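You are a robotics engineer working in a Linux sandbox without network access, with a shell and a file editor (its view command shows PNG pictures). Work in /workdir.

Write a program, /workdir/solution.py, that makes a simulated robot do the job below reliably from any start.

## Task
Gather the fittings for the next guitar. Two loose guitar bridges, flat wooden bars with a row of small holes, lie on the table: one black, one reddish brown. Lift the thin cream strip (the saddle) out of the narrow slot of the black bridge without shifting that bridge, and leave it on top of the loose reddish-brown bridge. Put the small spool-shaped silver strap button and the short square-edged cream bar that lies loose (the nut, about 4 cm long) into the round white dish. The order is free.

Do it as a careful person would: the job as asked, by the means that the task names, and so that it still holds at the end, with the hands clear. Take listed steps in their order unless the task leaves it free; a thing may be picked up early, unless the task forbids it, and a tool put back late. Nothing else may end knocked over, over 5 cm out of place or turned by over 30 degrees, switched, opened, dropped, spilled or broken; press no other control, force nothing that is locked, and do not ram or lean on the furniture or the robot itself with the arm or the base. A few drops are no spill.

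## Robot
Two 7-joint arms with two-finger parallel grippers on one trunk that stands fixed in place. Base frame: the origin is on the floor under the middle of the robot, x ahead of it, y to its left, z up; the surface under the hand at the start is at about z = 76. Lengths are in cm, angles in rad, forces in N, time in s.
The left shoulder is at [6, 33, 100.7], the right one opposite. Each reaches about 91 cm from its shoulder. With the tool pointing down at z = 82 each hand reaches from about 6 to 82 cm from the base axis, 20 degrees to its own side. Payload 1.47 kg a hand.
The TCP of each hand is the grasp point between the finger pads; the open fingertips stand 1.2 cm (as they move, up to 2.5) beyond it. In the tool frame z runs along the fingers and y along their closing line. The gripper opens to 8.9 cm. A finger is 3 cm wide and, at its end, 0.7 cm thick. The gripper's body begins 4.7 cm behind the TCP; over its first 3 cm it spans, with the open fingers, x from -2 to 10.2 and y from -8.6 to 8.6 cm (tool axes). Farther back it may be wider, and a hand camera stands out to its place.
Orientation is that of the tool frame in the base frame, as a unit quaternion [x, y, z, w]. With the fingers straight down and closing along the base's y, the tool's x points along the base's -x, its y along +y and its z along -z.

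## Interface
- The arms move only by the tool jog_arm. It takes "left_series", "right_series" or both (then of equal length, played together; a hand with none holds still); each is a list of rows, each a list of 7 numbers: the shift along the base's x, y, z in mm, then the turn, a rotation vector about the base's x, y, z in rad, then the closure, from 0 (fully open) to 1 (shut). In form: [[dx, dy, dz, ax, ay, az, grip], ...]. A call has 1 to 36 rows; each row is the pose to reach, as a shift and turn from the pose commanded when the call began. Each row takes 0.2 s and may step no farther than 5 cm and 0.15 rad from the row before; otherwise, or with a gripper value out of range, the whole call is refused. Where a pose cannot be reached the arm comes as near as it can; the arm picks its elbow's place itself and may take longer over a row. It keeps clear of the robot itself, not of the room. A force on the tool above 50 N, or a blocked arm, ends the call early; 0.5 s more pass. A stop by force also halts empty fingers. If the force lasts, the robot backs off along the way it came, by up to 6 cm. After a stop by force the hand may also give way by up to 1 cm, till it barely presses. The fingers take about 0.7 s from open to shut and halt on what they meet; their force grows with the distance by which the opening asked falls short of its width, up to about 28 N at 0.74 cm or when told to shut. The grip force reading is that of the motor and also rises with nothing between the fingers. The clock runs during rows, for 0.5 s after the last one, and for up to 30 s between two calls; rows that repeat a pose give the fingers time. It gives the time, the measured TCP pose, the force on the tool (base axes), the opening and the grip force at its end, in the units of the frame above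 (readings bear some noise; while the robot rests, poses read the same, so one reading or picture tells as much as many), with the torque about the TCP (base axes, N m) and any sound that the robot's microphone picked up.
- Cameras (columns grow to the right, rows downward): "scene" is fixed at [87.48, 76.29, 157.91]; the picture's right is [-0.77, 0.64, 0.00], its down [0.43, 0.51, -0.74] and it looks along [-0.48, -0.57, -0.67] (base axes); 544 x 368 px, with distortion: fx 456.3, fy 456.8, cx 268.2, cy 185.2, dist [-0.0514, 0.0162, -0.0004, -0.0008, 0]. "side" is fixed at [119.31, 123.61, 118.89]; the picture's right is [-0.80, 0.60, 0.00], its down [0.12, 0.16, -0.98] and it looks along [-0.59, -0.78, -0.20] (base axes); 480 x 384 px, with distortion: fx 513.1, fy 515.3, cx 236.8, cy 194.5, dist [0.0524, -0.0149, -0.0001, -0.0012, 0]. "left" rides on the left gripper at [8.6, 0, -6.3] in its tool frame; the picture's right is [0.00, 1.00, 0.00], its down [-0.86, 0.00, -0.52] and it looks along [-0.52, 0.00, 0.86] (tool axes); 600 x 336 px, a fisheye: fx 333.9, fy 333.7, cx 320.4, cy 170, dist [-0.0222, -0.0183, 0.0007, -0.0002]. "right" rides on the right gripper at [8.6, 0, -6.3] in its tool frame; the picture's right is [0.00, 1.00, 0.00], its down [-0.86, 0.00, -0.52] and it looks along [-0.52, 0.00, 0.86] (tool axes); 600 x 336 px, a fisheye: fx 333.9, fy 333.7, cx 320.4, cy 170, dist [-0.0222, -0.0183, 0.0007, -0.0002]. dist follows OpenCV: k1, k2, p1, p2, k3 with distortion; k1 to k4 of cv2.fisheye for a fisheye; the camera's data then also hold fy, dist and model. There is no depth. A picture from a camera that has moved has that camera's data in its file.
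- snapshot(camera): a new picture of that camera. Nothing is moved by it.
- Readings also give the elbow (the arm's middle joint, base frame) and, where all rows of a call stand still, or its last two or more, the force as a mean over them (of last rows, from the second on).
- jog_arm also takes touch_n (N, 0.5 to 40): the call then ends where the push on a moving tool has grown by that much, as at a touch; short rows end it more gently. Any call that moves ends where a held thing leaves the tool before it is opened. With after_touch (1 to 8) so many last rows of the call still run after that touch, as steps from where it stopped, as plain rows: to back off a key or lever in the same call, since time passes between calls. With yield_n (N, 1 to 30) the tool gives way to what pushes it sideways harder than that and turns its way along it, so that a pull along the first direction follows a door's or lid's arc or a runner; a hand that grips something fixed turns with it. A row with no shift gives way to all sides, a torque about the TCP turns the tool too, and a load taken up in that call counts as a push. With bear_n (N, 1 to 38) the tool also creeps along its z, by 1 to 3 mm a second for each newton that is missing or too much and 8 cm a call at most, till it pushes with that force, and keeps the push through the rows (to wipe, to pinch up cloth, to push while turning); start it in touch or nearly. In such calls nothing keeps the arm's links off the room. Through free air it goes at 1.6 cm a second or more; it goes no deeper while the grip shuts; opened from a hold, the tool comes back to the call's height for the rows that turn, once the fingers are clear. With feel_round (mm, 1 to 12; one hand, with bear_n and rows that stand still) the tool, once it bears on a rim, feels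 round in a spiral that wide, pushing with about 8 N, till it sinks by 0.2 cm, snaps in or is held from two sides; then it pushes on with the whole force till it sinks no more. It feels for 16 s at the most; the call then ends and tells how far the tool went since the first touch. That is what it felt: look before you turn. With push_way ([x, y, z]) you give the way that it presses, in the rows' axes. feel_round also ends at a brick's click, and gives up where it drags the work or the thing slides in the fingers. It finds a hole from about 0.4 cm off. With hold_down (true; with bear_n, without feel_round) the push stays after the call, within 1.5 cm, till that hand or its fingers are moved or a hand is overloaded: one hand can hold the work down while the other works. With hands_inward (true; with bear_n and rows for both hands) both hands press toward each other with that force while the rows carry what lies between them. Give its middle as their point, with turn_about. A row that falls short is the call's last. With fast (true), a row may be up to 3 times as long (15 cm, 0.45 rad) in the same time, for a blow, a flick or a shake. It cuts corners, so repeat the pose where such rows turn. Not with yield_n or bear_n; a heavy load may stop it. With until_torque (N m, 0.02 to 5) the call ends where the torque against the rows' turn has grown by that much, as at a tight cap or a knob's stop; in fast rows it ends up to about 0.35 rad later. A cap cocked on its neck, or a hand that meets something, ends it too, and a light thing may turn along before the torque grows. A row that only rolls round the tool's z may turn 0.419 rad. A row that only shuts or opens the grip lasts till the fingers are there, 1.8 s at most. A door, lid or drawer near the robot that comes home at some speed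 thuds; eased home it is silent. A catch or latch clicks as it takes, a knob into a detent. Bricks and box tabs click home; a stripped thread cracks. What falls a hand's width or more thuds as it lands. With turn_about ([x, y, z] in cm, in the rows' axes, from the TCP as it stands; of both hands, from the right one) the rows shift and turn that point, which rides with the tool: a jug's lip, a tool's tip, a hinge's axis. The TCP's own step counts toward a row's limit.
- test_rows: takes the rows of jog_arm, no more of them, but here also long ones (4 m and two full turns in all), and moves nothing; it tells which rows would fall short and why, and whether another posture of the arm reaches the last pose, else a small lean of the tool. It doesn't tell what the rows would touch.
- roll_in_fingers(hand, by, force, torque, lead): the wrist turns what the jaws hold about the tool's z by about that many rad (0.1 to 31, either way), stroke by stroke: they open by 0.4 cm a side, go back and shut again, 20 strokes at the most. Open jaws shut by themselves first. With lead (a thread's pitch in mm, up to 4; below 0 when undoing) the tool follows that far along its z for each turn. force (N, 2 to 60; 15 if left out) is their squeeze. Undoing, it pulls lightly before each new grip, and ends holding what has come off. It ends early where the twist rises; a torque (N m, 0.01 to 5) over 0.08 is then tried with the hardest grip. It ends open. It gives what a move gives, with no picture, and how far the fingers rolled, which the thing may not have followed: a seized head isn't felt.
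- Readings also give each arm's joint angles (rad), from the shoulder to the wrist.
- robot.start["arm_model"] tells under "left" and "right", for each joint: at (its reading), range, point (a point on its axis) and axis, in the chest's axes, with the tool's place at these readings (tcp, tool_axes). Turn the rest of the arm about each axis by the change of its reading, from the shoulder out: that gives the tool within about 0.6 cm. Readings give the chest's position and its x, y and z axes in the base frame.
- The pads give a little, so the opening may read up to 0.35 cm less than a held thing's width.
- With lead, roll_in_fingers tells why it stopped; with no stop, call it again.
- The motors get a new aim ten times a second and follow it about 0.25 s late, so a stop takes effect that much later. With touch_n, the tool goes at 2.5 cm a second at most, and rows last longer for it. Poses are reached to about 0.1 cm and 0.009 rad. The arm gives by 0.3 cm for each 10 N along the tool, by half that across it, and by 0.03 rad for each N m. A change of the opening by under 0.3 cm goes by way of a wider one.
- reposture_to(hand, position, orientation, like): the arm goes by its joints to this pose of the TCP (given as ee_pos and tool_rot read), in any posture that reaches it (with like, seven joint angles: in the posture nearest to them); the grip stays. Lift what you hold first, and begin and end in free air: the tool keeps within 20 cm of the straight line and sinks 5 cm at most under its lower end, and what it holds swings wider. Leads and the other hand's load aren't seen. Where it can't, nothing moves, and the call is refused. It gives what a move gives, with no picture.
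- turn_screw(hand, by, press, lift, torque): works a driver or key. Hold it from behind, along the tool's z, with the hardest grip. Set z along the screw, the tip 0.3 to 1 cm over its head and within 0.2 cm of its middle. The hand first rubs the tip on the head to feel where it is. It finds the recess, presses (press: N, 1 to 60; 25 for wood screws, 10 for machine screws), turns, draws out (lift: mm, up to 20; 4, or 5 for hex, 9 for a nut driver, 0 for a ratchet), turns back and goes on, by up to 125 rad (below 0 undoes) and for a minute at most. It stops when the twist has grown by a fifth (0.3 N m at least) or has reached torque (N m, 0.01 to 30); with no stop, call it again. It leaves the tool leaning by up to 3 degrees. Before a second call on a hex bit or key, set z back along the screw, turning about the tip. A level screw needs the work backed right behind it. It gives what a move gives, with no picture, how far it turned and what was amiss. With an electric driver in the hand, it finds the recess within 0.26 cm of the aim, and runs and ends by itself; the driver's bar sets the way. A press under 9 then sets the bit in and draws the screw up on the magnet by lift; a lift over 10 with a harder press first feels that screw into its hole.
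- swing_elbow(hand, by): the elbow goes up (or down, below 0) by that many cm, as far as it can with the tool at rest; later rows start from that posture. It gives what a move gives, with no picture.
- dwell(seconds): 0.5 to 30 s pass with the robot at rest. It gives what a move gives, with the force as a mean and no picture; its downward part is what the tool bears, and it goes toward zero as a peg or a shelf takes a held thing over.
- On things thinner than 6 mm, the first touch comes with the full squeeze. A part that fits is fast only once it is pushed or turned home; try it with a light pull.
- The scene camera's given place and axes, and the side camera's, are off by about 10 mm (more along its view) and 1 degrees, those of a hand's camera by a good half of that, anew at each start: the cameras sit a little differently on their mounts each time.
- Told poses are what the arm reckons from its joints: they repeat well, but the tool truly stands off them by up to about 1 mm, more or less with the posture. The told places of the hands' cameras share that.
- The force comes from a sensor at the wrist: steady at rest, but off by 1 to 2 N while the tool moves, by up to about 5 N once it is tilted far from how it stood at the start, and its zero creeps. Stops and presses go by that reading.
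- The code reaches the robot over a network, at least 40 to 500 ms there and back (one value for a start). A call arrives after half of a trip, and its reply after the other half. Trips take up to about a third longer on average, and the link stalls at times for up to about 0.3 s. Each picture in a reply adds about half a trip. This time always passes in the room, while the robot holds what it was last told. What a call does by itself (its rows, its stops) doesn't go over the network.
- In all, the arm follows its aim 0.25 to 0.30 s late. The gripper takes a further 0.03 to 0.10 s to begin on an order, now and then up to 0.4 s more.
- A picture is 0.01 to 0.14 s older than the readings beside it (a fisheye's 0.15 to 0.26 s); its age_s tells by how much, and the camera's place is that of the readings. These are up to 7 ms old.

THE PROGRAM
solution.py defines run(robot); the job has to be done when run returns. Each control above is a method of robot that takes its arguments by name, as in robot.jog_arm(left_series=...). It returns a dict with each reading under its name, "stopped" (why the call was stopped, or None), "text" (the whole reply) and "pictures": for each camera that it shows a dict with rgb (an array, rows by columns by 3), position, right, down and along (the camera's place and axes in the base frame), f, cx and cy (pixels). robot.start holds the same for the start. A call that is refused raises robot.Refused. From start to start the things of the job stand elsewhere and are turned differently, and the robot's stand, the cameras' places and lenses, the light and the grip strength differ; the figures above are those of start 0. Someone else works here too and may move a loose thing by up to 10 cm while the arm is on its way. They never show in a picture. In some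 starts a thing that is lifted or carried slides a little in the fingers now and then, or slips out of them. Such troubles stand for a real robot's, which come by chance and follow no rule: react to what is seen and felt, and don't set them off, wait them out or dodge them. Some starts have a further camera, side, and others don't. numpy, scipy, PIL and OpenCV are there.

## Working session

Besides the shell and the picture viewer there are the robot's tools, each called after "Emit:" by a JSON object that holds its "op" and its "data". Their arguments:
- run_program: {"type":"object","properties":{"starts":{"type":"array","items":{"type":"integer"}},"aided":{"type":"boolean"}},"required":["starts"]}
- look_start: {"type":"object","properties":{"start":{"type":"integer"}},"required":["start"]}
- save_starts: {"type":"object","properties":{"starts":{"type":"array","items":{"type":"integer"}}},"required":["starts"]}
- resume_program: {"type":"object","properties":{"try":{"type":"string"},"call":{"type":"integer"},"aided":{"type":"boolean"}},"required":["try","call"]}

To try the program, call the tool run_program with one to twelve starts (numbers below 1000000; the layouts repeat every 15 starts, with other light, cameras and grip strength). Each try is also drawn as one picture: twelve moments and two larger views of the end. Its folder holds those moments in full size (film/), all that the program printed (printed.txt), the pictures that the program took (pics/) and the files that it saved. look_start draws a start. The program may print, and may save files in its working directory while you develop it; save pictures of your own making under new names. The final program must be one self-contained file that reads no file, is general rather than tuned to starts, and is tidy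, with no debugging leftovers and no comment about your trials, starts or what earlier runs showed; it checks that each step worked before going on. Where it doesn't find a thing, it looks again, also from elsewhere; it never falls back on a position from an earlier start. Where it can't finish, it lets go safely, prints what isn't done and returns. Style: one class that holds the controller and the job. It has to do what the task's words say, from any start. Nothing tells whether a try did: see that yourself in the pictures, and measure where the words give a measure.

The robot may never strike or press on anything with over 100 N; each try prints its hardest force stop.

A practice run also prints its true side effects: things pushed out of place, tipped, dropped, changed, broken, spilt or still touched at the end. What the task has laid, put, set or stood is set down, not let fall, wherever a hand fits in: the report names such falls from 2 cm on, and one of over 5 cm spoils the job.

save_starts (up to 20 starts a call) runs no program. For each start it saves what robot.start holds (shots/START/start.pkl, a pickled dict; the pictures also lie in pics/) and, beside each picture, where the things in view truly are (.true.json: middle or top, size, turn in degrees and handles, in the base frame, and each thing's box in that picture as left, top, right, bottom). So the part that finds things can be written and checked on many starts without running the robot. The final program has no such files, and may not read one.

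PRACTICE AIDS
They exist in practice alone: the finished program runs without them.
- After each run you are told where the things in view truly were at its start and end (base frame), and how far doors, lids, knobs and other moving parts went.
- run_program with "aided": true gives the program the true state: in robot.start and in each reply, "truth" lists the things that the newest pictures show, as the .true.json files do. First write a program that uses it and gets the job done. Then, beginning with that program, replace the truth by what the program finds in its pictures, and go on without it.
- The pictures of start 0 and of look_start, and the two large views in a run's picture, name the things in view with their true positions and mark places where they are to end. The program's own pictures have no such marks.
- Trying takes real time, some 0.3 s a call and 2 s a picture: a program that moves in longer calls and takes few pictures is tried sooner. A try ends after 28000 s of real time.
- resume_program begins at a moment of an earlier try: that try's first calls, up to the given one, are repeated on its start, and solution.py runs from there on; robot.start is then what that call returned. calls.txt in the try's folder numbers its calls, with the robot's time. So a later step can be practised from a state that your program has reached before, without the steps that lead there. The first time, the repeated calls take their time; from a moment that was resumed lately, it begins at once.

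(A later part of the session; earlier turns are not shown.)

```bash
cd /workdir && sed -n 1,420p dev/main.py
```

```text
"""Gather guitar fittings: nut and strap button into the dish, the saddle onto the rosewood bridge.

Everything is found with the hand cameras, which are first calibrated against the table and the
fingers. Heights are found by touch. A hand pose is (x, y, z, yaw) with the tool pointing down;
the hand camera then stands back from the fingers, against the yaw direction. Lengths are in cm.
"""
from contextlib import suppress
from types import SimpleNamespace

import cv2
import numpy as np
from scipy import ndimage, sparse
from scipy.optimize import least_squares
from scipy.sparse.csgraph import dijkstra
from scipy.spatial import KDTree
from scipy.spatial.transform import Rotation

HANDS = ("left", "right")
OTHER = {"left": "right", "right": "left"}
GOALS = {"nut": "dish", "button": "dish", "saddle": "rosewood"}
TABLE = 76.0

# Arm and gripper.
ARM_SPAN, WRIST_OUT, WRIST_UP = 64.3, 7.6, 24.7
FULL_OPENING, LOOK_OPENING = 8.9, 2.5
FINGER_FRONT, FINGER_THICK = 1.3, 0.75
CARRY_GAP = 4.4  # under a carried thing: just over the dish's rim
TOUCH = 2.5  # N

# Colours as (ln R/G, ln G/B).
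WOOD, ROSE, CREAM, GREY = np.array([(0.11, 0.24), (0.30, -0.05), (-0.02, 0.04), (-0.02, 0.02)])

# Length, width and height of each way a bar can lie; "seated" is the saddle in its slot.
BARS = {"nut": (4.3, 0.9, 0.6), "nut on edge": (4.3, 0.6, 0.9), "seated": (7.2, 0.3, 0.4),
        "upright": (7.2, 0.3, 0.9), "flat": (7.2, 0.9, 0.3), "rosewood": (17.0, 4.0, 0.55)}
LOOSE_LIES = {"nut": ("nut", "nut on edge"), "saddle": ("flat", "upright")}
BUTTON = (2.3, 1.5)
RIM, DISH_HEIGHT, DISH_FLOOR = 3.27, 3.5, 0.8
ROSEWOOD_TOP, EBONY_TOP = 0.9, 1.1
HOLE_PITCH, HOLE_ASIDE = 1.08, 1.3
# Half length, half width and height of what a finger must not land on; the ebony bridge is measured from its slot.
OBSTACLES = {"dish": (3.9, 3.9, DISH_HEIGHT), "rosewood": (8.7, 2.2, ROSEWOOD_TOP), "ebony": (7.2, 2.8, EBONY_TOP),
             "nut": (2.3, 0.6, 0.6), "button": (1.3, 0.9, 1.5)}
SURE, LIKELY = 0.55, 0.35  # detection scores

# Overlapping views, turned against each other, for calibration and search; then views from elsewhere.
SURVEY = {"right": [(30, -12, 106, 0.0), (56, -10, 101, -0.3), (62, -6, 99, -1.5), (66, -12, 96, -2.7)],
          "left": [(62, 18, 100, -0.6), (64, 16, 99, -1.6), (58, 6, 101, -2.7), (48, -2, 98, -1.7)]}
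WIDER_SURVEY = {"right": [(44, -2, 104, -1.6), (46, -24, 104, -1.6), (46, -42, 104, -2.2), (58, -26, 100, -3.0)],
                "left": [(44, 4, 104, -2.2), (64, 2, 96, -1.6), (64, 30, 101, -1.2), (58, 28, 104, -0.4)]}
GRID = np.dstack(np.meshgrid(np.arange(10.0, 91), np.arange(-65.0, 56)))  # 1 cm cells for routes


def axis(yaw):
    """Unit vector(s) in the table's plane."""
    return np.stack([np.cos(yaw), np.sin(yaw)], -1)


def wrap(angle, period=2 * np.pi):
    return (angle + period / 2) % period - period / 2


def distance(a, b):
    return np.linalg.norm(np.asarray(a)[..., :2] - np.asarray(b)[..., :2], axis=-1)


def placed(poses, local):
    """Points given in a thing's own axes, for each of its poses (x, y, yaw)."""
    poses, local = np.atleast_2d(poses), np.asarray(local)
    along, across = axis(poses[:, 2:]), axis(poses[:, 2:] + np.pi / 2)
    return poses[:, None, :2] + local[..., :1] * along + local[..., 1:] * across


def mean_seen(values):
    """Mean over the last axis that leaves out what was hidden (NaN)."""
    seen = np.isfinite(values)
    return np.where(seen, values, 0).sum(-1) / np.maximum(seen.sum(-1), 1)


def likeness(tone, tint, spread):
    return np.exp(-((tone[..., 1:] - tint) ** 2).sum(-1) / spread ** 2)


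def peaks(poses, scores, apart, count):
    order, best = np.argsort(-scores), []
    while len(order) and len(best) < count:
        best.append(poses[order[0]])
        order = order[distance(poses[order], best[-1]) > apart]
    return best


def fingertip(opening):
    """How far the fingertips stand beyond the TCP; they swing on 5.5 cm links."""
    return np.sqrt(5.5 ** 2 - (opening / 2 - 0.88) ** 2) - 2.98


class FittingsJob:
    """The controller and the job. A step that fails raises RuntimeError and is tried afresh."""

    def __init__(self, robot):
        self.robot, self.state = robot, robot.start
        self.aim, self.closure, self.shoulder, self.wrist_sign, self.mount = {}, {}, {}, {}, {}
        for hand in HANDS:
            self.aim[hand] = self.measured(hand)
            self.closure[hand] = 0.0
            model, picture = robot.start["arm_model"][hand], robot.start["pictures"][hand]
            self.shoulder[hand] = np.add(model["point"][0], robot.start["chest position"])
            self.wrist_sign[hand] = np.sign(model["axis"][6][2])
            tool = Rotation.from_quat(robot.start[hand + "_tool_rot"]).as_matrix()
            self.mount[hand] = (tool.T @ np.subtract(picture["position"], robot.start[hand + "_ee_pos"]),
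                                tool.T @ np.c_[picture["right"], picture["down"], picture["along"]])
        self.camera_fix = {hand: np.zeros(6) for hand in HANDS}
        self.colour_cast = {hand: np.zeros(2) for hand in HANDS}
        self.overview = {}  # each hand's calibration views
        self.bench = np.zeros(GRID.shape[:2], bool)
        self.known = {}  # where each thing was last seen, put or lost
        self.in_dish = {}
        self.handled, self.doubted = set(), set()
        self.misses = {item: [] for item in GOALS}  # hand poses at which a grip failed
        self.parked = set()
        self.held = None

    # ------------------------------------------------------------------ motion

    def measured(self, hand):
        tool = Rotation.from_quat(self.state[hand + "_tool_rot"]).as_matrix()
        return np.r_[self.state[hand + "_ee_pos"], np.arctan2(-tool[1, 0], -tool[0, 0])]

    def opening(self, hand):
        return self.state[hand + "_width"]

    def bearing(self, hand, point):
        d = np.asarray(point)[..., :2] - self.shoulder[hand][:2]
        return np.arctan2(d[..., 1], d[..., 0])

    def reach(self, hand, z=TABLE + 7.5):
        return WRIST_OUT + np.sqrt(ARM_SPAN ** 2 - (z + WRIST_UP - self.shoulder[hand][2]) ** 2)

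    def reaches(self, hand, xy):
        return distance(xy, self.shoulder[hand]) <= self.reach(hand)

    def within_reach(self, hand, pose):
        pose, shoulder = np.array(pose, float), self.shoulder[hand][:2]
        pose[:2] = shoulder + (pose[:2] - shoulder) * min(1, self.reach(hand, pose[2]) / distance(pose, shoulder))
        return pose

    def series(self, hand, poses):
        steps = ((np.array(poses) - self.aim[hand]) * (10, 10, 10, 1)).tolist()
        return {hand + "_series": [[x, y, z, 0.0, 0.0, yaw, self.closure[hand]] for x, y, z, yaw in steps]}

    def jog(self, hand, poses, touch=None):
        """Plays the poses; tells whether a touch ended them. Raises if stopped otherwise or the load is lost."""
        self.parked.discard(hand)
        for first in range(0, len(poses), 36):
            rows = np.array(poses[first:first + 36])
            self.state = self.robot.jog_arm(**self.series(hand, rows), **({"touch_n": touch} if touch else {}))
            stopped, reached, aim = self.state["stopped"], self.measured(hand), rows[-1]
            reached[3] = aim[3] + wrap(reached[3] - aim[3])
            touched = bool(touch and stopped and "left the tool" not in stopped)
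            if touched:
                aim[2] = reached[2]
            astray = np.linalg.norm(reached[:3] - aim[:3]) > 0.45 or abs(reached[3] - aim[3]) > 0.05
            self.aim[hand] = reached if astray or (stopped and not touched) else aim
            self.check_load(hand)
            if touched:
                return True
            if stopped or astray:
                raise RuntimeError(stopped or f"the {hand} hand fell short of its pose")
        return False

    def check_load(self, hand):
        if self.held and self.held.hand == hand and self.opening(hand) < 0.45 * self.held.width:
            item, self.held = self.held.item, None
            self.known[item] = SimpleNamespace(kind="lost", xy=self.aim[hand][:2], yaw=None, top=TABLE + 0.5, score=0)
            raise RuntimeError("it slipped out of the fingers")

    def path(self, hand, waypoints, speed):
        """Eased straight legs, along which the wrist's own angle changes evenly."""
        poses, a = [], self.aim[hand]
        for b in (self.within_reach(hand, w) for w in waypoints):
            swing = self.bearing(hand, b) - self.bearing(hand, a)
            turn = b[3] - a[3] - swing
            count = int(np.ceil(max(2, np.linalg.norm(b[:3] - a[:3]) / speed, (abs(turn) + 1.5 * abs(swing)) / 0.09)))
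            t = (1 - np.cos(np.linspace(0, np.pi, count + 1)[1:])) / 2
            points = a[:3] + np.outer(t, b[:3] - a[:3])
            poses.extend(np.c_[points, a[3] + t * turn + self.bearing(hand, points) - self.bearing(hand, a)])
            a = b
        return poses

    def glide(self, hand, *waypoints, speed=3.0):
        self.jog(hand, self.path(hand, waypoints, speed))

    def rise(self, hand, z, speed=2.0):
        x, y, now, yaw = self.aim[hand]
        if z > now + 0.05:
            self.glide(hand, (x, y, z, yaw), speed=speed)

    def wrist_angle(self, hand, pose):
        """The last joint's angle to be expected at a pose; it ends at about +-3.05."""
        now = self.wrist_sign[hand] * self.state[hand + "_joint angles"][6]
        return now + pose[3] - self.aim[hand][3] - self.bearing(hand, pose) + self.bearing(hand, self.aim[hand])

    def easy_yaw(self, hand, xy):
        """The yaw at xy that needs least turning while the wrist stays well off its ends."""
        angle = self.wrist_angle(hand, np.r_[xy, 0, 0])
        return np.clip(self.wrist_angle(hand, self.aim[hand]), -2.0, 2.0) - angle

    def travel(self, hand, options, route, speed=3.0):
        """Goes to the handiest reachable one of the poses; route(pose) gives the points on the way."""
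        yaw = self.aim[hand][3]
        turned = [self.within_reach(hand, np.r_[p[:3], yaw + wrap(p[3] - yaw) + k * 2 * np.pi])
                  for p in options for k in (-1, 0, 1)]
        turned = [p for p in turned if abs(self.wrist_angle(hand, p)) < 3.5]
        turned.sort(key=lambda p: 0.1 * abs(p[3] - yaw) + max(0, abs(self.wrist_angle(hand, p)) - 2.3))
        elbow_up = abs(self.state[hand + "_joint angles"][2]) < 0.9
        for pose in turned if elbow_up or self.held else ():
            points = np.array([self.aim[hand][:3], *route(pose), pose[:3]])
            gone = np.cumsum(distance(points[1:], points[:-1]) + 1e-3)
            swing = self.bearing(hand, points[1:]) - self.bearing(hand, points[0])
            yaws = yaw + swing + gone / gone[-1] * (pose[3] - yaw - swing[-1])
            poses = self.path(hand, np.c_[points[1:], yaws], speed)
            trial = poses[::-(len(poses) // 30 + 1)][::-1]
            if "every row is in reach" in self.robot.test_rows(**self.series(hand, trial))["text"]:
                return self.jog(hand, poses)
        if self.held:
            raise RuntimeError("no way to carry it there")
        self.reposture(hand, turned[0])

    def reposture(self, hand, pose):
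        """Goes to the pose from high above, in the posture with the elbow straight up."""
        x, y, z, _ = self.aim[hand]
        try:
            self.glide(hand, (x, y, max(z, TABLE + 24), self.easy_yaw(hand, (x, y))), speed=2.0)
        except RuntimeError:
            if self.aim[hand][2] < TABLE + 14:
                raise
        above = self.within_reach(hand, np.r_[pose[:2], max(pose[2], TABLE + 24), pose[3]])
        bearing, sign = self.bearing(hand, above), self.wrist_sign[hand]
        like = np.array([-sign * bearing, 0.3, 0, 1.7, 0, 1.3, sign * wrap(pose[3] - bearing + np.pi)])
        turn = Rotation.from_euler("z", pose[3]) * Rotation.from_quat([0, 1, 0, 0])
        self.state = self.robot.reposture_to(hand=hand, position=above[:3].tolist(),
                                             orientation=turn.as_quat().tolist(), like=like.tolist())
        self.aim[hand] = self.measured(hand)
        self.glide(hand, np.r_[pose[:3], self.aim[hand][3] + wrap(pose[3] - self.aim[hand][3])])

    def fly(self, hand, *options):
        """Travels over everything on the bench, and higher for a long way beyond it."""
        start = self.aim[hand]

        def route(pose):
            beyond = self.beyond_bench(start) or self.beyond_bench(pose)
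            far = distance(start, pose) > 6 or abs(pose[3] - start[3]) > 0.5
            z = max(start[2], pose[2], TABLE + (16 if beyond and far else 9))
            return [np.r_[p[:2], z] for p in (start, pose) if z > p[2] + 1]

        self.travel(hand, options, route)

    def park(self, hand):
        if hand not in self.parked:
            xy = self.shoulder[hand][:2] + (42, 30 * np.sign(self.shoulder[hand][1]))
            self.rise(hand, TABLE + 16)
            self.fly(hand, np.r_[xy, TABLE + 28, self.easy_yaw(hand, xy)])
            self.parked.add(hand)

    def set_opening(self, hand, width, wait=False):
        self.closure[hand] = float(np.clip(1 - width / FULL_OPENING, 0, 1))
        if wait:
            with suppress(RuntimeError):  # the opening tells the outcome
                self.jog(hand, [self.aim[hand]])

    def feel_down(self, hand, expected, force=TOUCH):
        """Lowers the hand to a touch, slowest near the expected height. Gives the height, or None."""
        last = None
        for _ in range(4):
            x, y, z, yaw = self.aim[hand]
            rows = []
            while z > expected - 0.7:
                z -= 0.25 if z > expected + 0.7 else 0.1
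                rows.append((x, y, z, yaw))
            if not self.jog(hand, rows, touch=force):
                return None
            z = self.aim[hand][2]
            if z < expected + 0.3 or (last is not None and last - z < 0.15):  # an early touch must repeat
                break
            last = z
        return z

    # ------------------------------------------------------------------ routes

    def beyond_bench(self, point):
        return not self.bench.any() or point[0] > GRID[self.bench][:, 0].max()

    def map_bench(self, views):
        plans = [self.chart(view, GRID.mean((0, 1)), np.ptp(GRID, axis=(0, 1)) / 2, TABLE, res=1.0) for view in views]
        wood = np.zeros_like(self.bench)
        for plan in plans:
            like = likeness(plan.tone, WOOD, 0.11) > 0.5
            if like.any():
                wood |= like & (plan.tone[..., 0] > np.median(plan.tone[like][:, 0]) - 0.35)
        labels, count = ndimage.label(ndimage.binary_opening(wood | self.bench, iterations=2))
        if count:
            cells = np.argwhere(labels == 1 + np.bincount(labels.ravel())[1:].argmax())[:, ::-1].astype(np.int32)
            self.bench = cv2.fillConvexPoly(np.zeros(wood.shape, np.uint8), cv2.convexHull(cells), 1) > 0

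    def carry_route(self, hand, goal, avoid_dish):
        """Corners of a short way that keeps a load over the bench or the table behind it."""
        support = self.bench | (GRID[..., 0] >= GRID[self.bench][:, 0].max(initial=0))
        cost = 1 + 6 * np.clip(1 - ndimage.distance_transform_edt(support) / 7, 0, 1) ** 2 + 20 * ~support
        cost += 100 * ~self.reaches(hand, GRID)
        if avoid_dish and "dish" in self.known:
            cost += 4 * np.clip((9 - distance(GRID, self.known["dish"].xy)) / 3, 0, 1)
        index = np.arange(cost.size).reshape(cost.shape)
        links = []
        for di, dj in ((0, 1), (1, 0), (1, 1), (1, -1), (1, 2), (2, 1), (1, -2), (2, -1)):
            a, b = index[:-2, 2:-2].ravel(), np.roll(index, (-di, -dj), (0, 1))[:-2, 2:-2].ravel()
            links.append(np.c_[np.hypot(di, dj) * (cost.flat[a] + cost.flat[b]), a, b])
        weight, a, b = np.vstack(links).T
        graph = sparse.csr_matrix((weight, (a.astype(int), b.astype(int))), (cost.size, cost.size))
        cells = [distance(GRID, self.aim[hand]).argmin()]
        before = dijkstra(graph, False, distance(GRID, goal).argmin(), return_predecessors=True)[1]
        while before[cells[-1]] >= 0:
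            cells.append(before[cells[-1]])
        return cv2.approxPolyDP(GRID.reshape(-1, 2)[cells].astype(np.float32), 2.0, False)[1:-1, 0]

    def free_spot(self, near, hands):
        """A bare place on the bench that the hands reach."""
        room = ndimage.distance_transform_edt(self.bench)
        for name, thing in self.known.items():
            if not self.held or name != self.held.item:
                stretch = np.linspace(-6, 6, 7) * (name == "rosewood")
                for point in placed(np.r_[thing.xy, thing.yaw or 0], np.c_[stretch, 0 * stretch])[0]:
                    room = np.minimum(room, distance(GRID, point) - (3.5 if name == "dish" else 2.5))
        for hand in hands:
            room = np.minimum(room, 2 * (self.reach(hand) - distance(GRID, self.shoulder[hand])))
        return GRID.reshape(-1, 2)[(np.minimum(room, 7) - 0.03 * distance(GRID, near)).argmax()]

    # ------------------------------------------------------------------ cameras

    def look(self, hand):
        return self.make_view(hand, self.robot.snapshot(camera=hand)["pictures"][hand], self.opening(hand))

    @staticmethod
    def make_view(hand, picture, opening):
        return SimpleNamespace(
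            hand=hand, opening=opening, rgb=np.asarray(picture["rgb"], np.float32),
            told=(np.array(picture["position"]), np.c_[picture["right"], picture["down"], picture["along"]]),
            focal=np.array([picture["f"], picture["fy"]]), centre=np.array([picture["cx"], picture["cy"]]),
            bend=np.r_[np.array(picture["dist"])[::-1], 1])

    @staticmethod
    def corrected(place, fix):
        return place[0] + place[1] @ fix[:3], place[1] @ Rotation.from_rotvec(fix[3:]).as_matrix()

    def eye(self, view):
        return self.corrected(view.told, self.camera_fix[view.hand])

    def eye_in_tool(self, view):
        return self.corrected(self.mount[view.hand], self.camera_fix[view.hand])

    @staticmethod
    def pixels(view, eye, points):
        q = (np.asarray(points) - eye[0]) @ eye[1]
        r = np.hypot(q[..., 0], q[..., 1]) + 1e-9
        angle = np.minimum(np.arctan2(r, q[..., 2]), 1.4)
        return view.centre + view.focal * q[..., :2] * (angle * np.polyval(view.bend, angle ** 2) / r)[..., None]

    @staticmethod
    def rays(view, pixels):
        p = (pixels - view.centre) / view.focal
        angle = bent = np.linalg.norm(p, axis=-1, keepdims=True) + 1e-9
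        for _ in range(8):
            angle = bent / np.polyval(view.bend, angle ** 2)
        return np.concatenate([p * np.sin(angle) / bent, np.cos(angle)], -1)

    def unhidden(self, view, margin):
        """The pixels that show neither the fingers nor what they hold."""
        mask = (view.rgb.max(2) > 0).astype(np.uint8)
        half, tip = view.opening / 2, fingertip(view.opening)
        boxes = [(1.5, (side * half, side * (half + thick)), (tip - front, tip - back)) for side in (-1, 1)
                 for thick, front, back in ((FINGER_THICK, 0, 2.2), (1.3, 1.9, 5), (2.2, 4.2, 6))]
        if self.held and self.held.hand == view.hand:
            boxes.append((self.held.overhang, (-half, half), (tip + self.held.below, tip - 1)))
        for length, ys, zs in boxes:
            corners = [(x, y, z) for x in (-length, length) for y in ys for z in zs]
            outline = self.pixels(view, self.eye_in_tool(view), corners).round().astype(np.int32)
            cv2.fillConvexPoly(mask, cv2.convexHull(outline), 0)
        return cv2.erode(mask, np.ones((2 * margin + 1,) * 2, np.uint8))

    def tones(self, hand, rgb):
        """Log brightness and the two colour ratios, freed of the camera's cast; glaring white counts as cream."""
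        r, g, b = np.moveaxis(np.log(rgb + 8), -1, 0)
        tint = np.dstack([r - g, g - b]) - self.colour_cast[hand]
        glare = np.clip((rgb.min(2, keepdims=True) - 215) / 30, 0, 1)
        return np.dstack([(r + g + b) / 3, tint + glare * (CREAM - tint)]).astype(np.float32)

    def chart(self, view, centre, half, z, yaw=0.0, res=None, margin=4):
        """The view as seen from straight above, true to scale for things at the height z."""
        eye = self.eye(view)
        height = eye[0][2] - z
        res = res or float(np.clip(height / 330, 0.05, 0.1))
        u, v = (np.arange(-int(h / res), int(h / res) + 1) * res for h in np.broadcast_to(half, 2))
        xy = np.asarray(centre)[:2] + u[None, :, None] * axis(yaw) + v[:, None, None] * axis(yaw + np.pi / 2)
        at = self.pixels(view, eye, np.dstack([xy, np.full(xy.shape[:2], z)])).astype(np.float32)
        rgb = cv2.remap(view.rgb, at, None, cv2.INTER_LINEAR, borderMode=cv2.BORDER_REPLICATE)
        rgb = cv2.GaussianBlur(rgb, (0, 0), 0.7)
        seen = cv2.remap(self.unhidden(view, margin), at, None, cv2.INTER_NEAREST) > 0
        seen &= distance(xy, eye[0]) < 1.6 * height
        tone = self.tones(view.hand, rgb)
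        tone[~seen] = np.nan
        return SimpleNamespace(rgb=rgb, tone=tone, seen=seen, xy=xy, u=u, v=v, res=res, z=z, eye=eye[0])

    @staticmethod
    def sample(plan, image, xy):
        """Values of one of an unturned chart's images at sets of points; NaN where hidden."""
        at = ((xy - plan.xy[0, 0]) / plan.res).astype(np.float32)
        return np.concatenate([cv2.remap(image, at[k:k + 20000], None, cv2.INTER_LINEAR, borderValue=(np.nan,) * 4)
                               for k in range(0, len(at), 20000)])

    # ------------------------------------------------------------------ calibration
```

```bash
cd /workdir && sed -n 420,780p dev/main.py
```

```text
    def survey(self, hand, poses):
        if not self.held:
            self.set_opening(hand, LOOK_OPENING)
        views = []
        for pose in poses:
            self.fly(hand, np.array(pose, float))
            views.append(self.look(hand))
        return views

    def take_hand(self, hand):
        """Clears the other arm away and, the first time, calibrates this one's camera."""
        self.park(OTHER[hand])
        if hand not in self.overview:
            views = self.survey(hand, SURVEY[hand])
            self.calibrate(views)
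            self.balance_colours(views)
            self.map_bench(views)
            self.overview[hand] = views

    def balance_colours(self, views):
        """Finds the cast that best explains both the bench's wood and the grey of floor and paper."""
        hand = views[0].hand
        rgb = np.vstack([cv2.blur(view.rgb, (5, 5))[::8, ::8] for view in views])
        tints = self.tones(hand, rgb)[(rgb.min(2) > 50) & (rgb.min(2) < 215)][:, 1:]
        casts, tree = np.mgrid[-0.3:0.3:25j, -0.3:0.3:25j].reshape(2, -1).T, KDTree(tints)
        woody, grey = (tree.query_ball_point(casts + tint, radius, return_length=True)
                       for tint, radius in ((WOOD, 0.04), (GREY, 0.07)))
        wood = WOOD + casts[(woody * (grey + 1)).argmax()]
        for radius in (0.07, 0.05):
            wood = np.median(tints[distance(tints, wood) < radius], 0)
        self.colour_cast[hand] += wood - WOOD

    def matching_rays(self, views, search):
        """Rays, in each camera's axes, to the spots of the table that two views share."""
        eyes = [self.eye(view) for view in views]
        middle = np.mean([place[:2] + axes[:2, 2] * (TABLE - place[2]) / axes[2, 2] for place, axes in eyes], 0)
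        plans = [self.chart(view, middle, 30, TABLE, res=0.1, margin=4 + search // 2) for view in views]
        first, second = (cv2.GaussianBlur(np.sqrt(plan.rgb.mean(2)), (0, 0), 0.7) for plan in plans)
        span = search + 10
        both = np.pad((plans[0].seen & plans[1].seen)[span:-span, span:-span], span).astype(np.uint8)
        corners = cv2.goodFeaturesToTrack(first, 200, 0.004, 8, mask=cv2.erode(both, np.ones((21, 21))), blockSize=9)
        spots = []
        for u, v in [] if corners is None else corners[:, 0].astype(int):
            fit = cv2.matchTemplate(second[v - span:v + span + 1, u - span:u + span + 1],
                                    first[v - 10:v + 11, u - 10:u + 11], cv2.TM_CCOEFF_NORMED)
            j, i = np.unravel_index(fit.argmax(), fit.shape)
            if fit[j, i] > 0.85 and 0 < i < 2 * search and 0 < j < 2 * search:
                top = fit[j - 1:j + 2, i - 1:i + 2]
                down, right = np.gradient(top)
                mixed = (right[2, 1] - right[0, 1]) / 2
                sharpness = -np.array([[np.diff(top[1], 2)[0], mixed], [mixed, np.diff(top[:, 1], 2)[0]]])
                if np.linalg.eigvalsh(sharpness)[0] > 0.012:
                    shift = np.array([i, j]) - search + np.linalg.solve(sharpness, [right[1, 1], down[1, 1]])
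                    spots.append([(u, v), (u, v) + shift])
        xy = plans[0].xy[0, 0] + plans[0].res * np.reshape(spots, (-1, 2, 2))
        points = np.dstack([xy, np.full(xy.shape[:2], TABLE)])
        return [(points[:, k] - place) @ axes for k, (place, axes) in enumerate(eyes)]

    def finger_rays(self, views):
        """Rays to the two fingers' tips and outer edges, which stay dark in all views; or None."""
        grey, view = np.max([view.rgb.max(2) for view in views], 0), views[0]
        middle = view.opening / 2 + FINGER_THICK / 2

        def edge(line):
            """Where a line of pixels goes from light to dark."""
            k = int(np.argmax(line < line.min() + 25))
            if k < 5 or k + 3 >= len(line) or line[k - 5] < line.min() + 45:
                return np.nan
            return k - 4.5 + np.clip((line[k - 4:k + 3] - line[k + 3]) / (line[k - 5] - line[k + 3]), 0, 1).sum()

        marks = []
        for side in (-1, 1):
            corner = (FINGER_FRONT, side * middle, fingertip(view.opening))
            u, v = self.pixels(view, self.eye_in_tool(view), corner).astype(int)
            tip = v - 30 + edge(cv2.blur(grey, (5, 1))[v - 30:v + 30, u - 12:u + 13].min(1))
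            if np.isnan(tip):
                return None
            rows, columns = int(tip) + np.arange(7, 23, 2), u + side * np.arange(40, -15, -1)
            outer = np.array([(columns[0] - side * edge(grey[row - 1:row + 2, columns].mean(0)), row) for row in rows])
            outer = outer[np.isfinite(outer[:, 0])]
            if len(outer) < 3:
                return None
            flank = np.median(outer, 0)
            marks.append([(flank[0] - side * 7, tip), flank])
        return self.rays(view, np.array(marks))

    def finger_errors(self, view, rays, fix):
        """How far the fingers seem off the tool's midline, off their known spread and off their known tip."""
        place, axes = self.corrected(self.mount[view.hand], fix)
        ways = rays @ axes.T
        points = place + ways * (FINGER_FRONT - place[0]) / ways[..., :1]
        left, right = points[:, 1, 1]
        return np.array([(left + right) / 2, (right - left - view.opening) / 2 - FINGER_THICK,
                         points[:, 0, 2].mean() - fingertip(view.opening)])

    def calibrate(self, views):
        """Finds how the camera really sits on the hand, so that all views agree about the table."""
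        hand = views[0].hand

        def residuals(fix, pairs, fingers, slack):
            parts = [fix / np.repeat([0.6, 0.01], 3)]
            for pair, rays in pairs:
                hits, slopes = [], []
                for view, ray in zip(pair, rays):
                    place, axes = self.corrected(view.told, fix)
                    ways = ray @ axes.T
                    slopes.append(ways[:, :2] / ways[:, 2:])
                    hits.append(place[:2] + slopes[-1] * (TABLE - place[2]))
                gap, shear = hits[0] - hits[1], slopes[1] - slopes[0]
                size = np.linalg.norm(shear, axis=1) + 1e-9
                parts.append((gap[:, 0] * shear[:, 1] - gap[:, 1] * shear[:, 0]) / size / (0.04 * slack))
                parts.append((gap * shear).sum(1) / size / (np.hypot(0.04, 0.12 * size) * slack))  # may be height
            if fingers is not None:
                errors = self.finger_errors(views[0], fingers, fix) / [0.02, 0.04, 0.06] / slack
                parts.append(np.repeat(errors, [100, 10, 40]))
            return np.concatenate(parts)

        for search, slacks in ((28, (20, 6, 2)), (8, (6, 2, 1))):
            pairs = [((a, b), self.matching_rays((a, b), search)) for k, a in enumerate(views) for b in views[:k]]
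            fingers = self.finger_rays(views)
            for slack in slacks:
                self.camera_fix[hand] = least_squares(residuals, self.camera_fix[hand], loss="cauchy",
                                                      x_scale=np.repeat([1, 0.03], 3), args=(pairs, fingers, slack)).x

    # ------------------------------------------------------------------ finding things

    def bar_guesses(self, plan, length, width):
        """Poses of a bar that has one of the chart's straight edges for a long side."""
        light = np.log(plan.rgb + 8)
        guesses = [np.zeros((0, 3))]
        for image in (light[..., 2] * 100 - 305, (light[..., 0] - light[..., 1]) * 400 + 100):
            lines = cv2.createLineSegmentDetector().detect(np.clip(image, 0, 255).astype(np.uint8))[0]
            for a, b in [] if lines is None else plan.xy[0, 0] + lines.reshape(-1, 2, 2) * plan.res:
                size, middle = distance(a, b), (a + b) / 2
                if size > 0.22 * length and np.isfinite(self.sample(plan, plan.tone, np.array([[a, middle, b]]))).any():
                    yaw, slack = np.arctan2(*(b - a)[::-1]), abs(length - size) / 2 + 0.3
                    local = [(t, side * (width / 2 + extra)) for t in np.arange(-slack, slack, 0.1 + length / 70)
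                             for side in (-1, 1) for extra in (0, 0.12)]
                    guesses.append(np.c_[placed(np.r_[middle, yaw], local)[0], np.full(len(local), yaw)])
        return np.vstack(guesses)

    def bar_scores(self, plan, image, poses, kind):
        """0 to 1: the bar's colour inside its outline, and something else all round it."""
        length, width, _ = BARS[kind]
        gap = 1.6 * plan.res + 0.012 * length + 0.03 * width
        inset = min(gap, width / 2)
        stations = np.linspace(-1, 1, 10) * (length / 2 - 0.3)
        border = np.array([(t, s * width / 2, 0, s) for s in (-1, 1) for t in stations]
                          + [(s * length / 2, t * (width - inset), s, 0) for s in (-1, 1) for t in (-0.25, 0, 0.25)])
        depth = np.where(border[:, 2:3] != 0, 1.6 * gap, inset)
        inner = self.sample(plan, image, placed(poses, border[:, :2] - border[:, 2:] * depth))
        outer = self.sample(plan, image, placed(poses, border[:, :2] + border[:, 2:] * np.maximum(depth, gap)))
        if kind == "rosewood":
            fit, contrast = inner, inner * (1 - outer)
        else:
            uneven = inner[..., 0] - mean_seen(inner[..., 0])[:, None]
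            fit = likeness(inner, CREAM, 0.12) * np.exp(-(uneven / 0.25) ** 2)
            step = (inner - outer) / [0.13, 0.04, 0.04]
            contrast = (1 - 1 / (1 + (step ** 2).sum(-1))) * np.exp(-(np.minimum(step[..., 0], 0) / 1.5) ** 2)
        sides, ends = contrast[:, :20].reshape(-1, 2, 10), (contrast * fit)[:, 20:].reshape(-1, 2, 3)
        end_seen = np.isfinite(ends).sum(2) > 1
        end_score = np.where(end_seen, mean_seen(ends), 1).min(1) * np.array([0, 0.7, 1])[end_seen.sum(1)]
        enough_seen = np.clip(np.isfinite(sides).mean((1, 2)) / 0.25 - 1, 0, 1)
        return mean_seen(sides).prod(1) ** 0.75 * np.sqrt(end_score) * mean_seen(fit) * enough_seen

    def fit_edges(self, view, pose, kind, z):
        """Centres a bar's pose between its edges, to a fraction of a pixel."""
        length, width, _ = BARS[kind]
        for _ in range(2):
            plan = self.chart(view, pose, (0.55 * length + 0.6, width / 2 + 0.6), z, pose[2], 0.025)
            u, v, tone = plan.u, plan.v, np.dstack([np.exp(plan.tone[..., 0] - 5), plan.tone[..., 1:]])
            middles = []
            for columns in np.array_split(np.nonzero(abs(u) < length / 2 - 0.3)[0], 12):
                slope, edges = np.gradient(tone[:, columns].mean(1), axis=0), []
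                for side in (-1, 1):
                    near = abs(v - side * width / 2) < 0.2 + 0.04 * width
                    weight = np.maximum(-side * slope[near, 0], 0) ** 2 if width < 0.5 else (slope[near] ** 2).sum(1)
                    edges.append(weight @ v[near] / (weight.sum() + 1e-12))
                if np.isfinite(edges).all():
                    middles.append((u[columns].mean(), np.mean(edges)))
            if len(middles) < 4:
                break
            along, across = np.array(middles).T
            turn, offset = least_squares(lambda p: p[0] * along + p[1] - across, [0, np.median(across)],
                                         loss="cauchy", f_scale=0.02).x
            slope = (np.gradient(tone[abs(v - np.clip(offset, -0.3, 0.3)) < 0.3 * width].mean(0), axis=0) ** 2).sum(1)
            windows = [(side, abs(u - side * length / 2) < 0.25 + 0.05 * length) for side in (-1, 1)]
            shifts = [u[near][slope[near].argmax()] - side * length / 2
                      for side, near in windows if np.isfinite(slope[near]).all()]
            pose = np.r_[placed(pose, [(np.mean(shifts or [0]), offset)])[0, 0], pose[2] + turn]
        return pose

    def find_bars(self, view, kind, centre, half, base=0.0):
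        length, width, height = BARS[kind]
        plan = self.chart(view, centre, np.add(half, length / 2 + 1), TABLE + base + height)
        guesses = self.bar_guesses(plan, length, width)
        if not len(guesses):
            return []
        image = plan.tone
        if kind == "rosewood":  # its colour, drawn over its holes, its slot and what lies on it
            image = ndimage.grey_closing(np.nan_to_num(likeness(plan.tone, ROSE, 0.15)), int(1.2 / plan.res))
            image = np.where(plan.seen, np.clip(1.8 * image - 0.3, 0, 1), np.nan).astype(np.float32)
        nudges = np.mgrid[-2:2:5j, -1:1:5j, -1:1:5j].reshape(3, -1).T
        ring = [(t * (length / 2 + 0.6), side * (width / 2 + 0.8)) for t in np.linspace(-1, 1, 9) for side in (-1, 1)]
        found = []
        for pose in peaks(guesses, self.bar_scores(plan, image, guesses, kind), width / 2 + 1.5, 8):
            for size in (0.16, 0.07):
                poses = np.c_[placed(pose, nudges[:, :2] * size)[0], pose[2] + nudges[:, 2] * size * 2.5 / length]
                scores = self.bar_scores(plan, image, poses, kind)
                pose = poses[scores.argmax()]
            if scores.max() > 0.15:
                around = self.sample(plan, plan.tone, placed(pose, ring))[0]
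                pose = self.fit_edges(view, pose, kind, plan.z)
                found.append(SimpleNamespace(
                    kind=kind, xy=pose[:2], yaw=pose[2], base=TABLE + base, top=plan.z, score=scores.max(),
                    on_wood=mean_seen(np.maximum(likeness(around, WOOD, 0.11), likeness(around, ROSE, 0.13)))))
        return found

    def hole_row(self, view, saddle, lifted=0.0):
        """0 to 1: how plainly a bridge's row of six holes runs beside the saddle's place."""
        plan = self.chart(view, saddle.xy, 6, saddle.base + lifted)
        light = plan.tone[..., 0].copy()
        row = np.array([(k * HOLE_PITCH / 2, 0) for k in range(-6, 7)])
        shifts = [(t, side * HOLE_ASIDE + s) for side in (-1, 1)
                  for t in np.linspace(-0.4, 0.4, 9) for s in (-0.15, 0, 0.15)]
        values = self.sample(plan, light, placed(np.r_[saddle.xy, saddle.yaw], row + np.array(shifts)[:, None]))
        depth = np.clip((np.minimum(values[:, :-1:2], values[:, 2::2]) - values[:, 1::2]) / 0.2, -1, 1)
        return max(0.0, (np.nansum(depth, 1) / np.maximum(np.isfinite(depth).sum(1), 3)).max())

    def find_dish(self, view, centre, half):
        """Looks for the rim: a colourless ring that is lighter than both its sides."""
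        plan = self.chart(view, centre, np.add(half, RIM + 1), TABLE + DISH_HEIGHT)
        white = np.log(cv2.GaussianBlur(plan.rgb.min(2), (0, 0), 0.06 / plan.res) + 8)
        white[~plan.seen] = np.nan
        plain = likeness(plan.tone, GREY, 0.15).astype(np.float32)
        ways = axis(np.linspace(0, 2 * np.pi, 24, endpoint=False))

        def scores_at(centres):
            inner, rim, outer = (self.sample(plan, white, centres[:, None] + (RIM + d) * ways) for d in (-0.5, 0, 0.5))
            ridge = (np.clip((rim - inner) / 0.2, -1, 1) + np.clip((rim - outer) / 0.2, -1, 1)) / 2
            ridge *= self.sample(plan, plain, centres[:, None] + RIM * ways)
            return mean_seen(ridge) * np.clip(np.isfinite(ridge).mean(1) / 0.25 - 1, 0, 1)

        stride = int(0.3 / plan.res)
        centres, nudges = plan.xy[::stride, ::stride].reshape(-1, 2), np.mgrid[-3:4, -3:4].reshape(2, -1).T
        found = []
        for xy in peaks(centres, scores_at(centres), 2, 3):
            for size in (0.1, 0.04):
                scores = scores_at(xy + nudges * size)
                weight = np.exp((scores - scores.max()) / 0.02)
                xy = xy + size * weight @ nudges / weight.sum()
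            found.append(SimpleNamespace(kind="dish", xy=xy, yaw=None, top=plan.z, score=scores.max()))
        return found

    def dish_contents(self, view, dish):
        """The parts on the dish's smooth grey floor, each with the direction to the free side of it."""
        plan = self.chart(view, dish.xy, RIM, TABLE + DISH_FLOOR + 0.7, res=0.05)
        radius = np.where(plan.seen, distance(plan.xy, dish.xy), np.inf)
        tone, contents = np.nan_to_num(plan.tone), {}
        warmth = cv2.GaussianBlur(tone[..., 1:].sum(2), (0, 0), 1.5)
        warm = warmth > np.percentile(warmth[radius < 2.4], 40) + 0.06
        cream = ndimage.binary_opening(warm & (radius < 2.6), iterations=4)
        if cream.sum() * plan.res ** 2 > 0.9:
            offsets = plan.xy[cream] - dish.xy
            across = np.linalg.eigh(np.cov(offsets.T))[1][:, 0]
            contents["nut"] = across * (-1 if offsets.mean(0) @ across > 0 else 1)
        glints = cv2.morphologyEx(tone[..., 0], cv2.MORPH_TOPHAT, np.ones((9, 9)))
        glints = cv2.GaussianBlur(glints * ((radius < 2.3) & ~ndimage.binary_dilation(cream, iterations=5)), (0, 0), 10)
        if glints.max() > 0.04:
            contents["button"] = dish.xy - plan.xy.reshape(-1, 2)[glints.argmax()]
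        return {item: np.arctan2(way[1], way[0]) for item, way in contents.items()}

    @staticmethod
    def spool_shape(yaw, slope):
        """Chart points on a button, and just outside its outline, seen at a slope; yaw None: stood on end."""
        length, diameter = BUTTON
        angles = np.linspace(0, 2 * np.pi, 24, endpoint=False)
        if yaw is None:
            along, side, up = np.eye(3)[[2, 0, 1]]
        else:
            along, side, up = np.r_[axis(yaw), 0], np.r_[axis(yaw + np.pi / 2), 0], np.array([0, 0, 1])
        round_it = axis(angles[::2]) @ np.array([side, up])
        profile = ((-1, 0.6), (-0.5, 0.2), (0, 0.5), (0.5, 0.2), (1, 0.6))
        body = np.vstack([t * along + r * round_it for t, r in profile])
        normals = np.c_[axis(angles), -axis(angles) @ slope]
        lengthwise = normals @ along
        outward = normals - np.outer(lengthwise, along)
        outward /= np.linalg.norm(outward, axis=1, keepdims=True) + 1e-9
        rim = np.outer(np.tanh(4 * lengthwise), along) * length / 2 + outward * diameter / 2
        return body[:, :2] - np.outer(body[:, 2], slope), rim[:, :2] - np.outer(rim[:, 2], slope) + 0.2 * axis(angles)

    def find_button(self, view, centre, half, base=0.0):
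        """Fits the spool's outline to small colourless patches of dark and glint that stand out from the ground."""
        plan = self.chart(view, centre, np.add(half, 3), TABLE + base + BUTTON[1] / 2)
        small = cv2.resize(plan.rgb, None, fx=plan.res / 0.25, fy=plan.res / 0.25, interpolation=cv2.INTER_AREA)
        ground = cv2.resize(cv2.medianBlur(small.astype(np.uint8), 21), plan.rgb.shape[1::-1]).astype(np.float32)
        change = plan.tone - self.tones(view.hand, ground)
        odd = (1 - np.exp(-((change / [0.55, 0.16, 0.16]) ** 2).sum(-1) ** 1.5)).astype(np.float32)
        weight = np.nan_to_num(odd * np.where(change[..., 0] < 0, 1, 0.4) * likeness(plan.tone, [0, 0.05], 0.3))
        spot = cv2.GaussianBlur(weight, (0, 0), 0.5 / plan.res) - cv2.GaussianBlur(weight, (0, 0), 1.5 / plan.res)
        detail = abs(plan.rgb.mean(2) - cv2.GaussianBlur(plan.rgb.mean(2), (0, 0), 0.25 / plan.res))
        nudges = np.mgrid[-4:5, -4:5].reshape(2, -1).T

        def best_fit(xy, size, yaws):
            fits, centres = [], (xy + nudges * size)[:, None]
            for yaw in yaws:
                body, outline = self.spool_shape(yaw, (xy - plan.eye[:2]) / (plan.z - plan.eye[2]))
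                inside, outside = (self.sample(plan, odd, centres + points) for points in (body, outline))
                scores = np.nan_to_num(inside).mean(1) - np.nan_to_num(outside, nan=0.4).mean(1) - 0.06 * (yaw is None)
                fits.append((scores.max(), centres[scores.argmax(), 0], yaw, body, outline))
            return max(fits, key=lambda fit: fit[0])

        found = []
        for xy in peaks(plan.xy[spot > 0.1], spot[spot > 0.1], 2, 12):
            _, xy, yaw, _, _ = best_fit(xy, 0.15, [None, *np.radians(np.arange(0, 180, 12))])
            near_yaws = [None] if yaw is None else yaw + np.radians(np.arange(-12, 13, 2))
            score, xy, yaw, body, outline = best_fit(xy, 0.04, near_yaws)
            inside, around = (self.sample(plan, plan.tone, (xy + points)[None])[0] for points in (body, 1.2 * outline))
            if score > 0.15 and np.isfinite(inside).mean() > 0.8 and np.isfinite(around).mean() > 0.5:
                floor = np.nanmedian(around, 0)
                alone = mean_seen(np.exp(-(((around - floor) / [0.6, 0.2, 0.2]) ** 2).sum(1)))
                darker = floor[0] - np.nanpercentile(inside[:, 0], 30)
                sparkle = np.nanpercentile(self.sample(plan, detail, (xy + 0.7 * body)[None]), 60) / np.exp(floor[0])
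                signs = [(score - 0.3) / 0.5, (alone - 0.45) / 0.35, darker / 0.4, (sparkle - 0.02) / 0.05]
                score = np.clip(signs, 0, 1).prod() * likeness(np.nanmedian(inside, 0), [0, 0.05], 0.4)
                found.append(SimpleNamespace(
                    kind="button", xy=xy, yaw=yaw, base=TABLE + base, top=TABLE + base + BUTTON[yaw is not None],
                    score=score, on_wood=mean_seen(likeness(around, WOOD, 0.11))))
        return found

    def find(self, name, view, centre, half):
        """Candidates for a thing within reach, best first, weighed by what they lie on."""
        last = self.known[name] if name in self.handled else None
        if name == "dish":
            found = self.find_dish(view, centre, half)
        elif name == "button":
            found = self.find_button(view, centre, half)
        elif name == "saddle":
            found = self.find_bars(view, "seated", centre, half, EBONY_TOP)
        else:
            found = self.find_bars(view, name, centre, half)
        if last and name in LOOSE_LIES:  # it may lie on the table or on a bridge
            found += [thing for kind in LOOSE_LIES[name] for thing in self.find_bars(view, kind, centre, half, 0.5)]
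        for thing in found:
            if thing.kind == "seated":
                thing.score *= min(1, 0.2 + self.hole_row(view, thing)) * (1 - 0.7 * thing.on_wood)
            elif name in GOALS:
                may_lie_elsewhere = last and distance(thing.xy, last.xy) < 15
                thing.score *= np.interp(thing.on_wood, [0.15, 0.55], [0.95 if may_lie_elsewhere else 0.45, 1])
                sight = np.linspace(np.r_[thing.xy, thing.top], self.eye(view)[0], 30)
                sight = sight[sight[:, 2] < TABLE + DISH_HEIGHT]
                if "dish" in self.known and distance(sight, self.known["dish"].xy).min() < RIM + 0.3:
                    thing.score *= 0.5  # the dish is in the line of sight
        found = [t for t in found if any(distance(t.xy, self.shoulder[h]) < self.reach(h) + 3 for h in HANDS)]
        return self.distinct(found)

    @staticmethod
    def distinct(found):
        """The likely ones, best first, and only one for each place."""
        best = []
```

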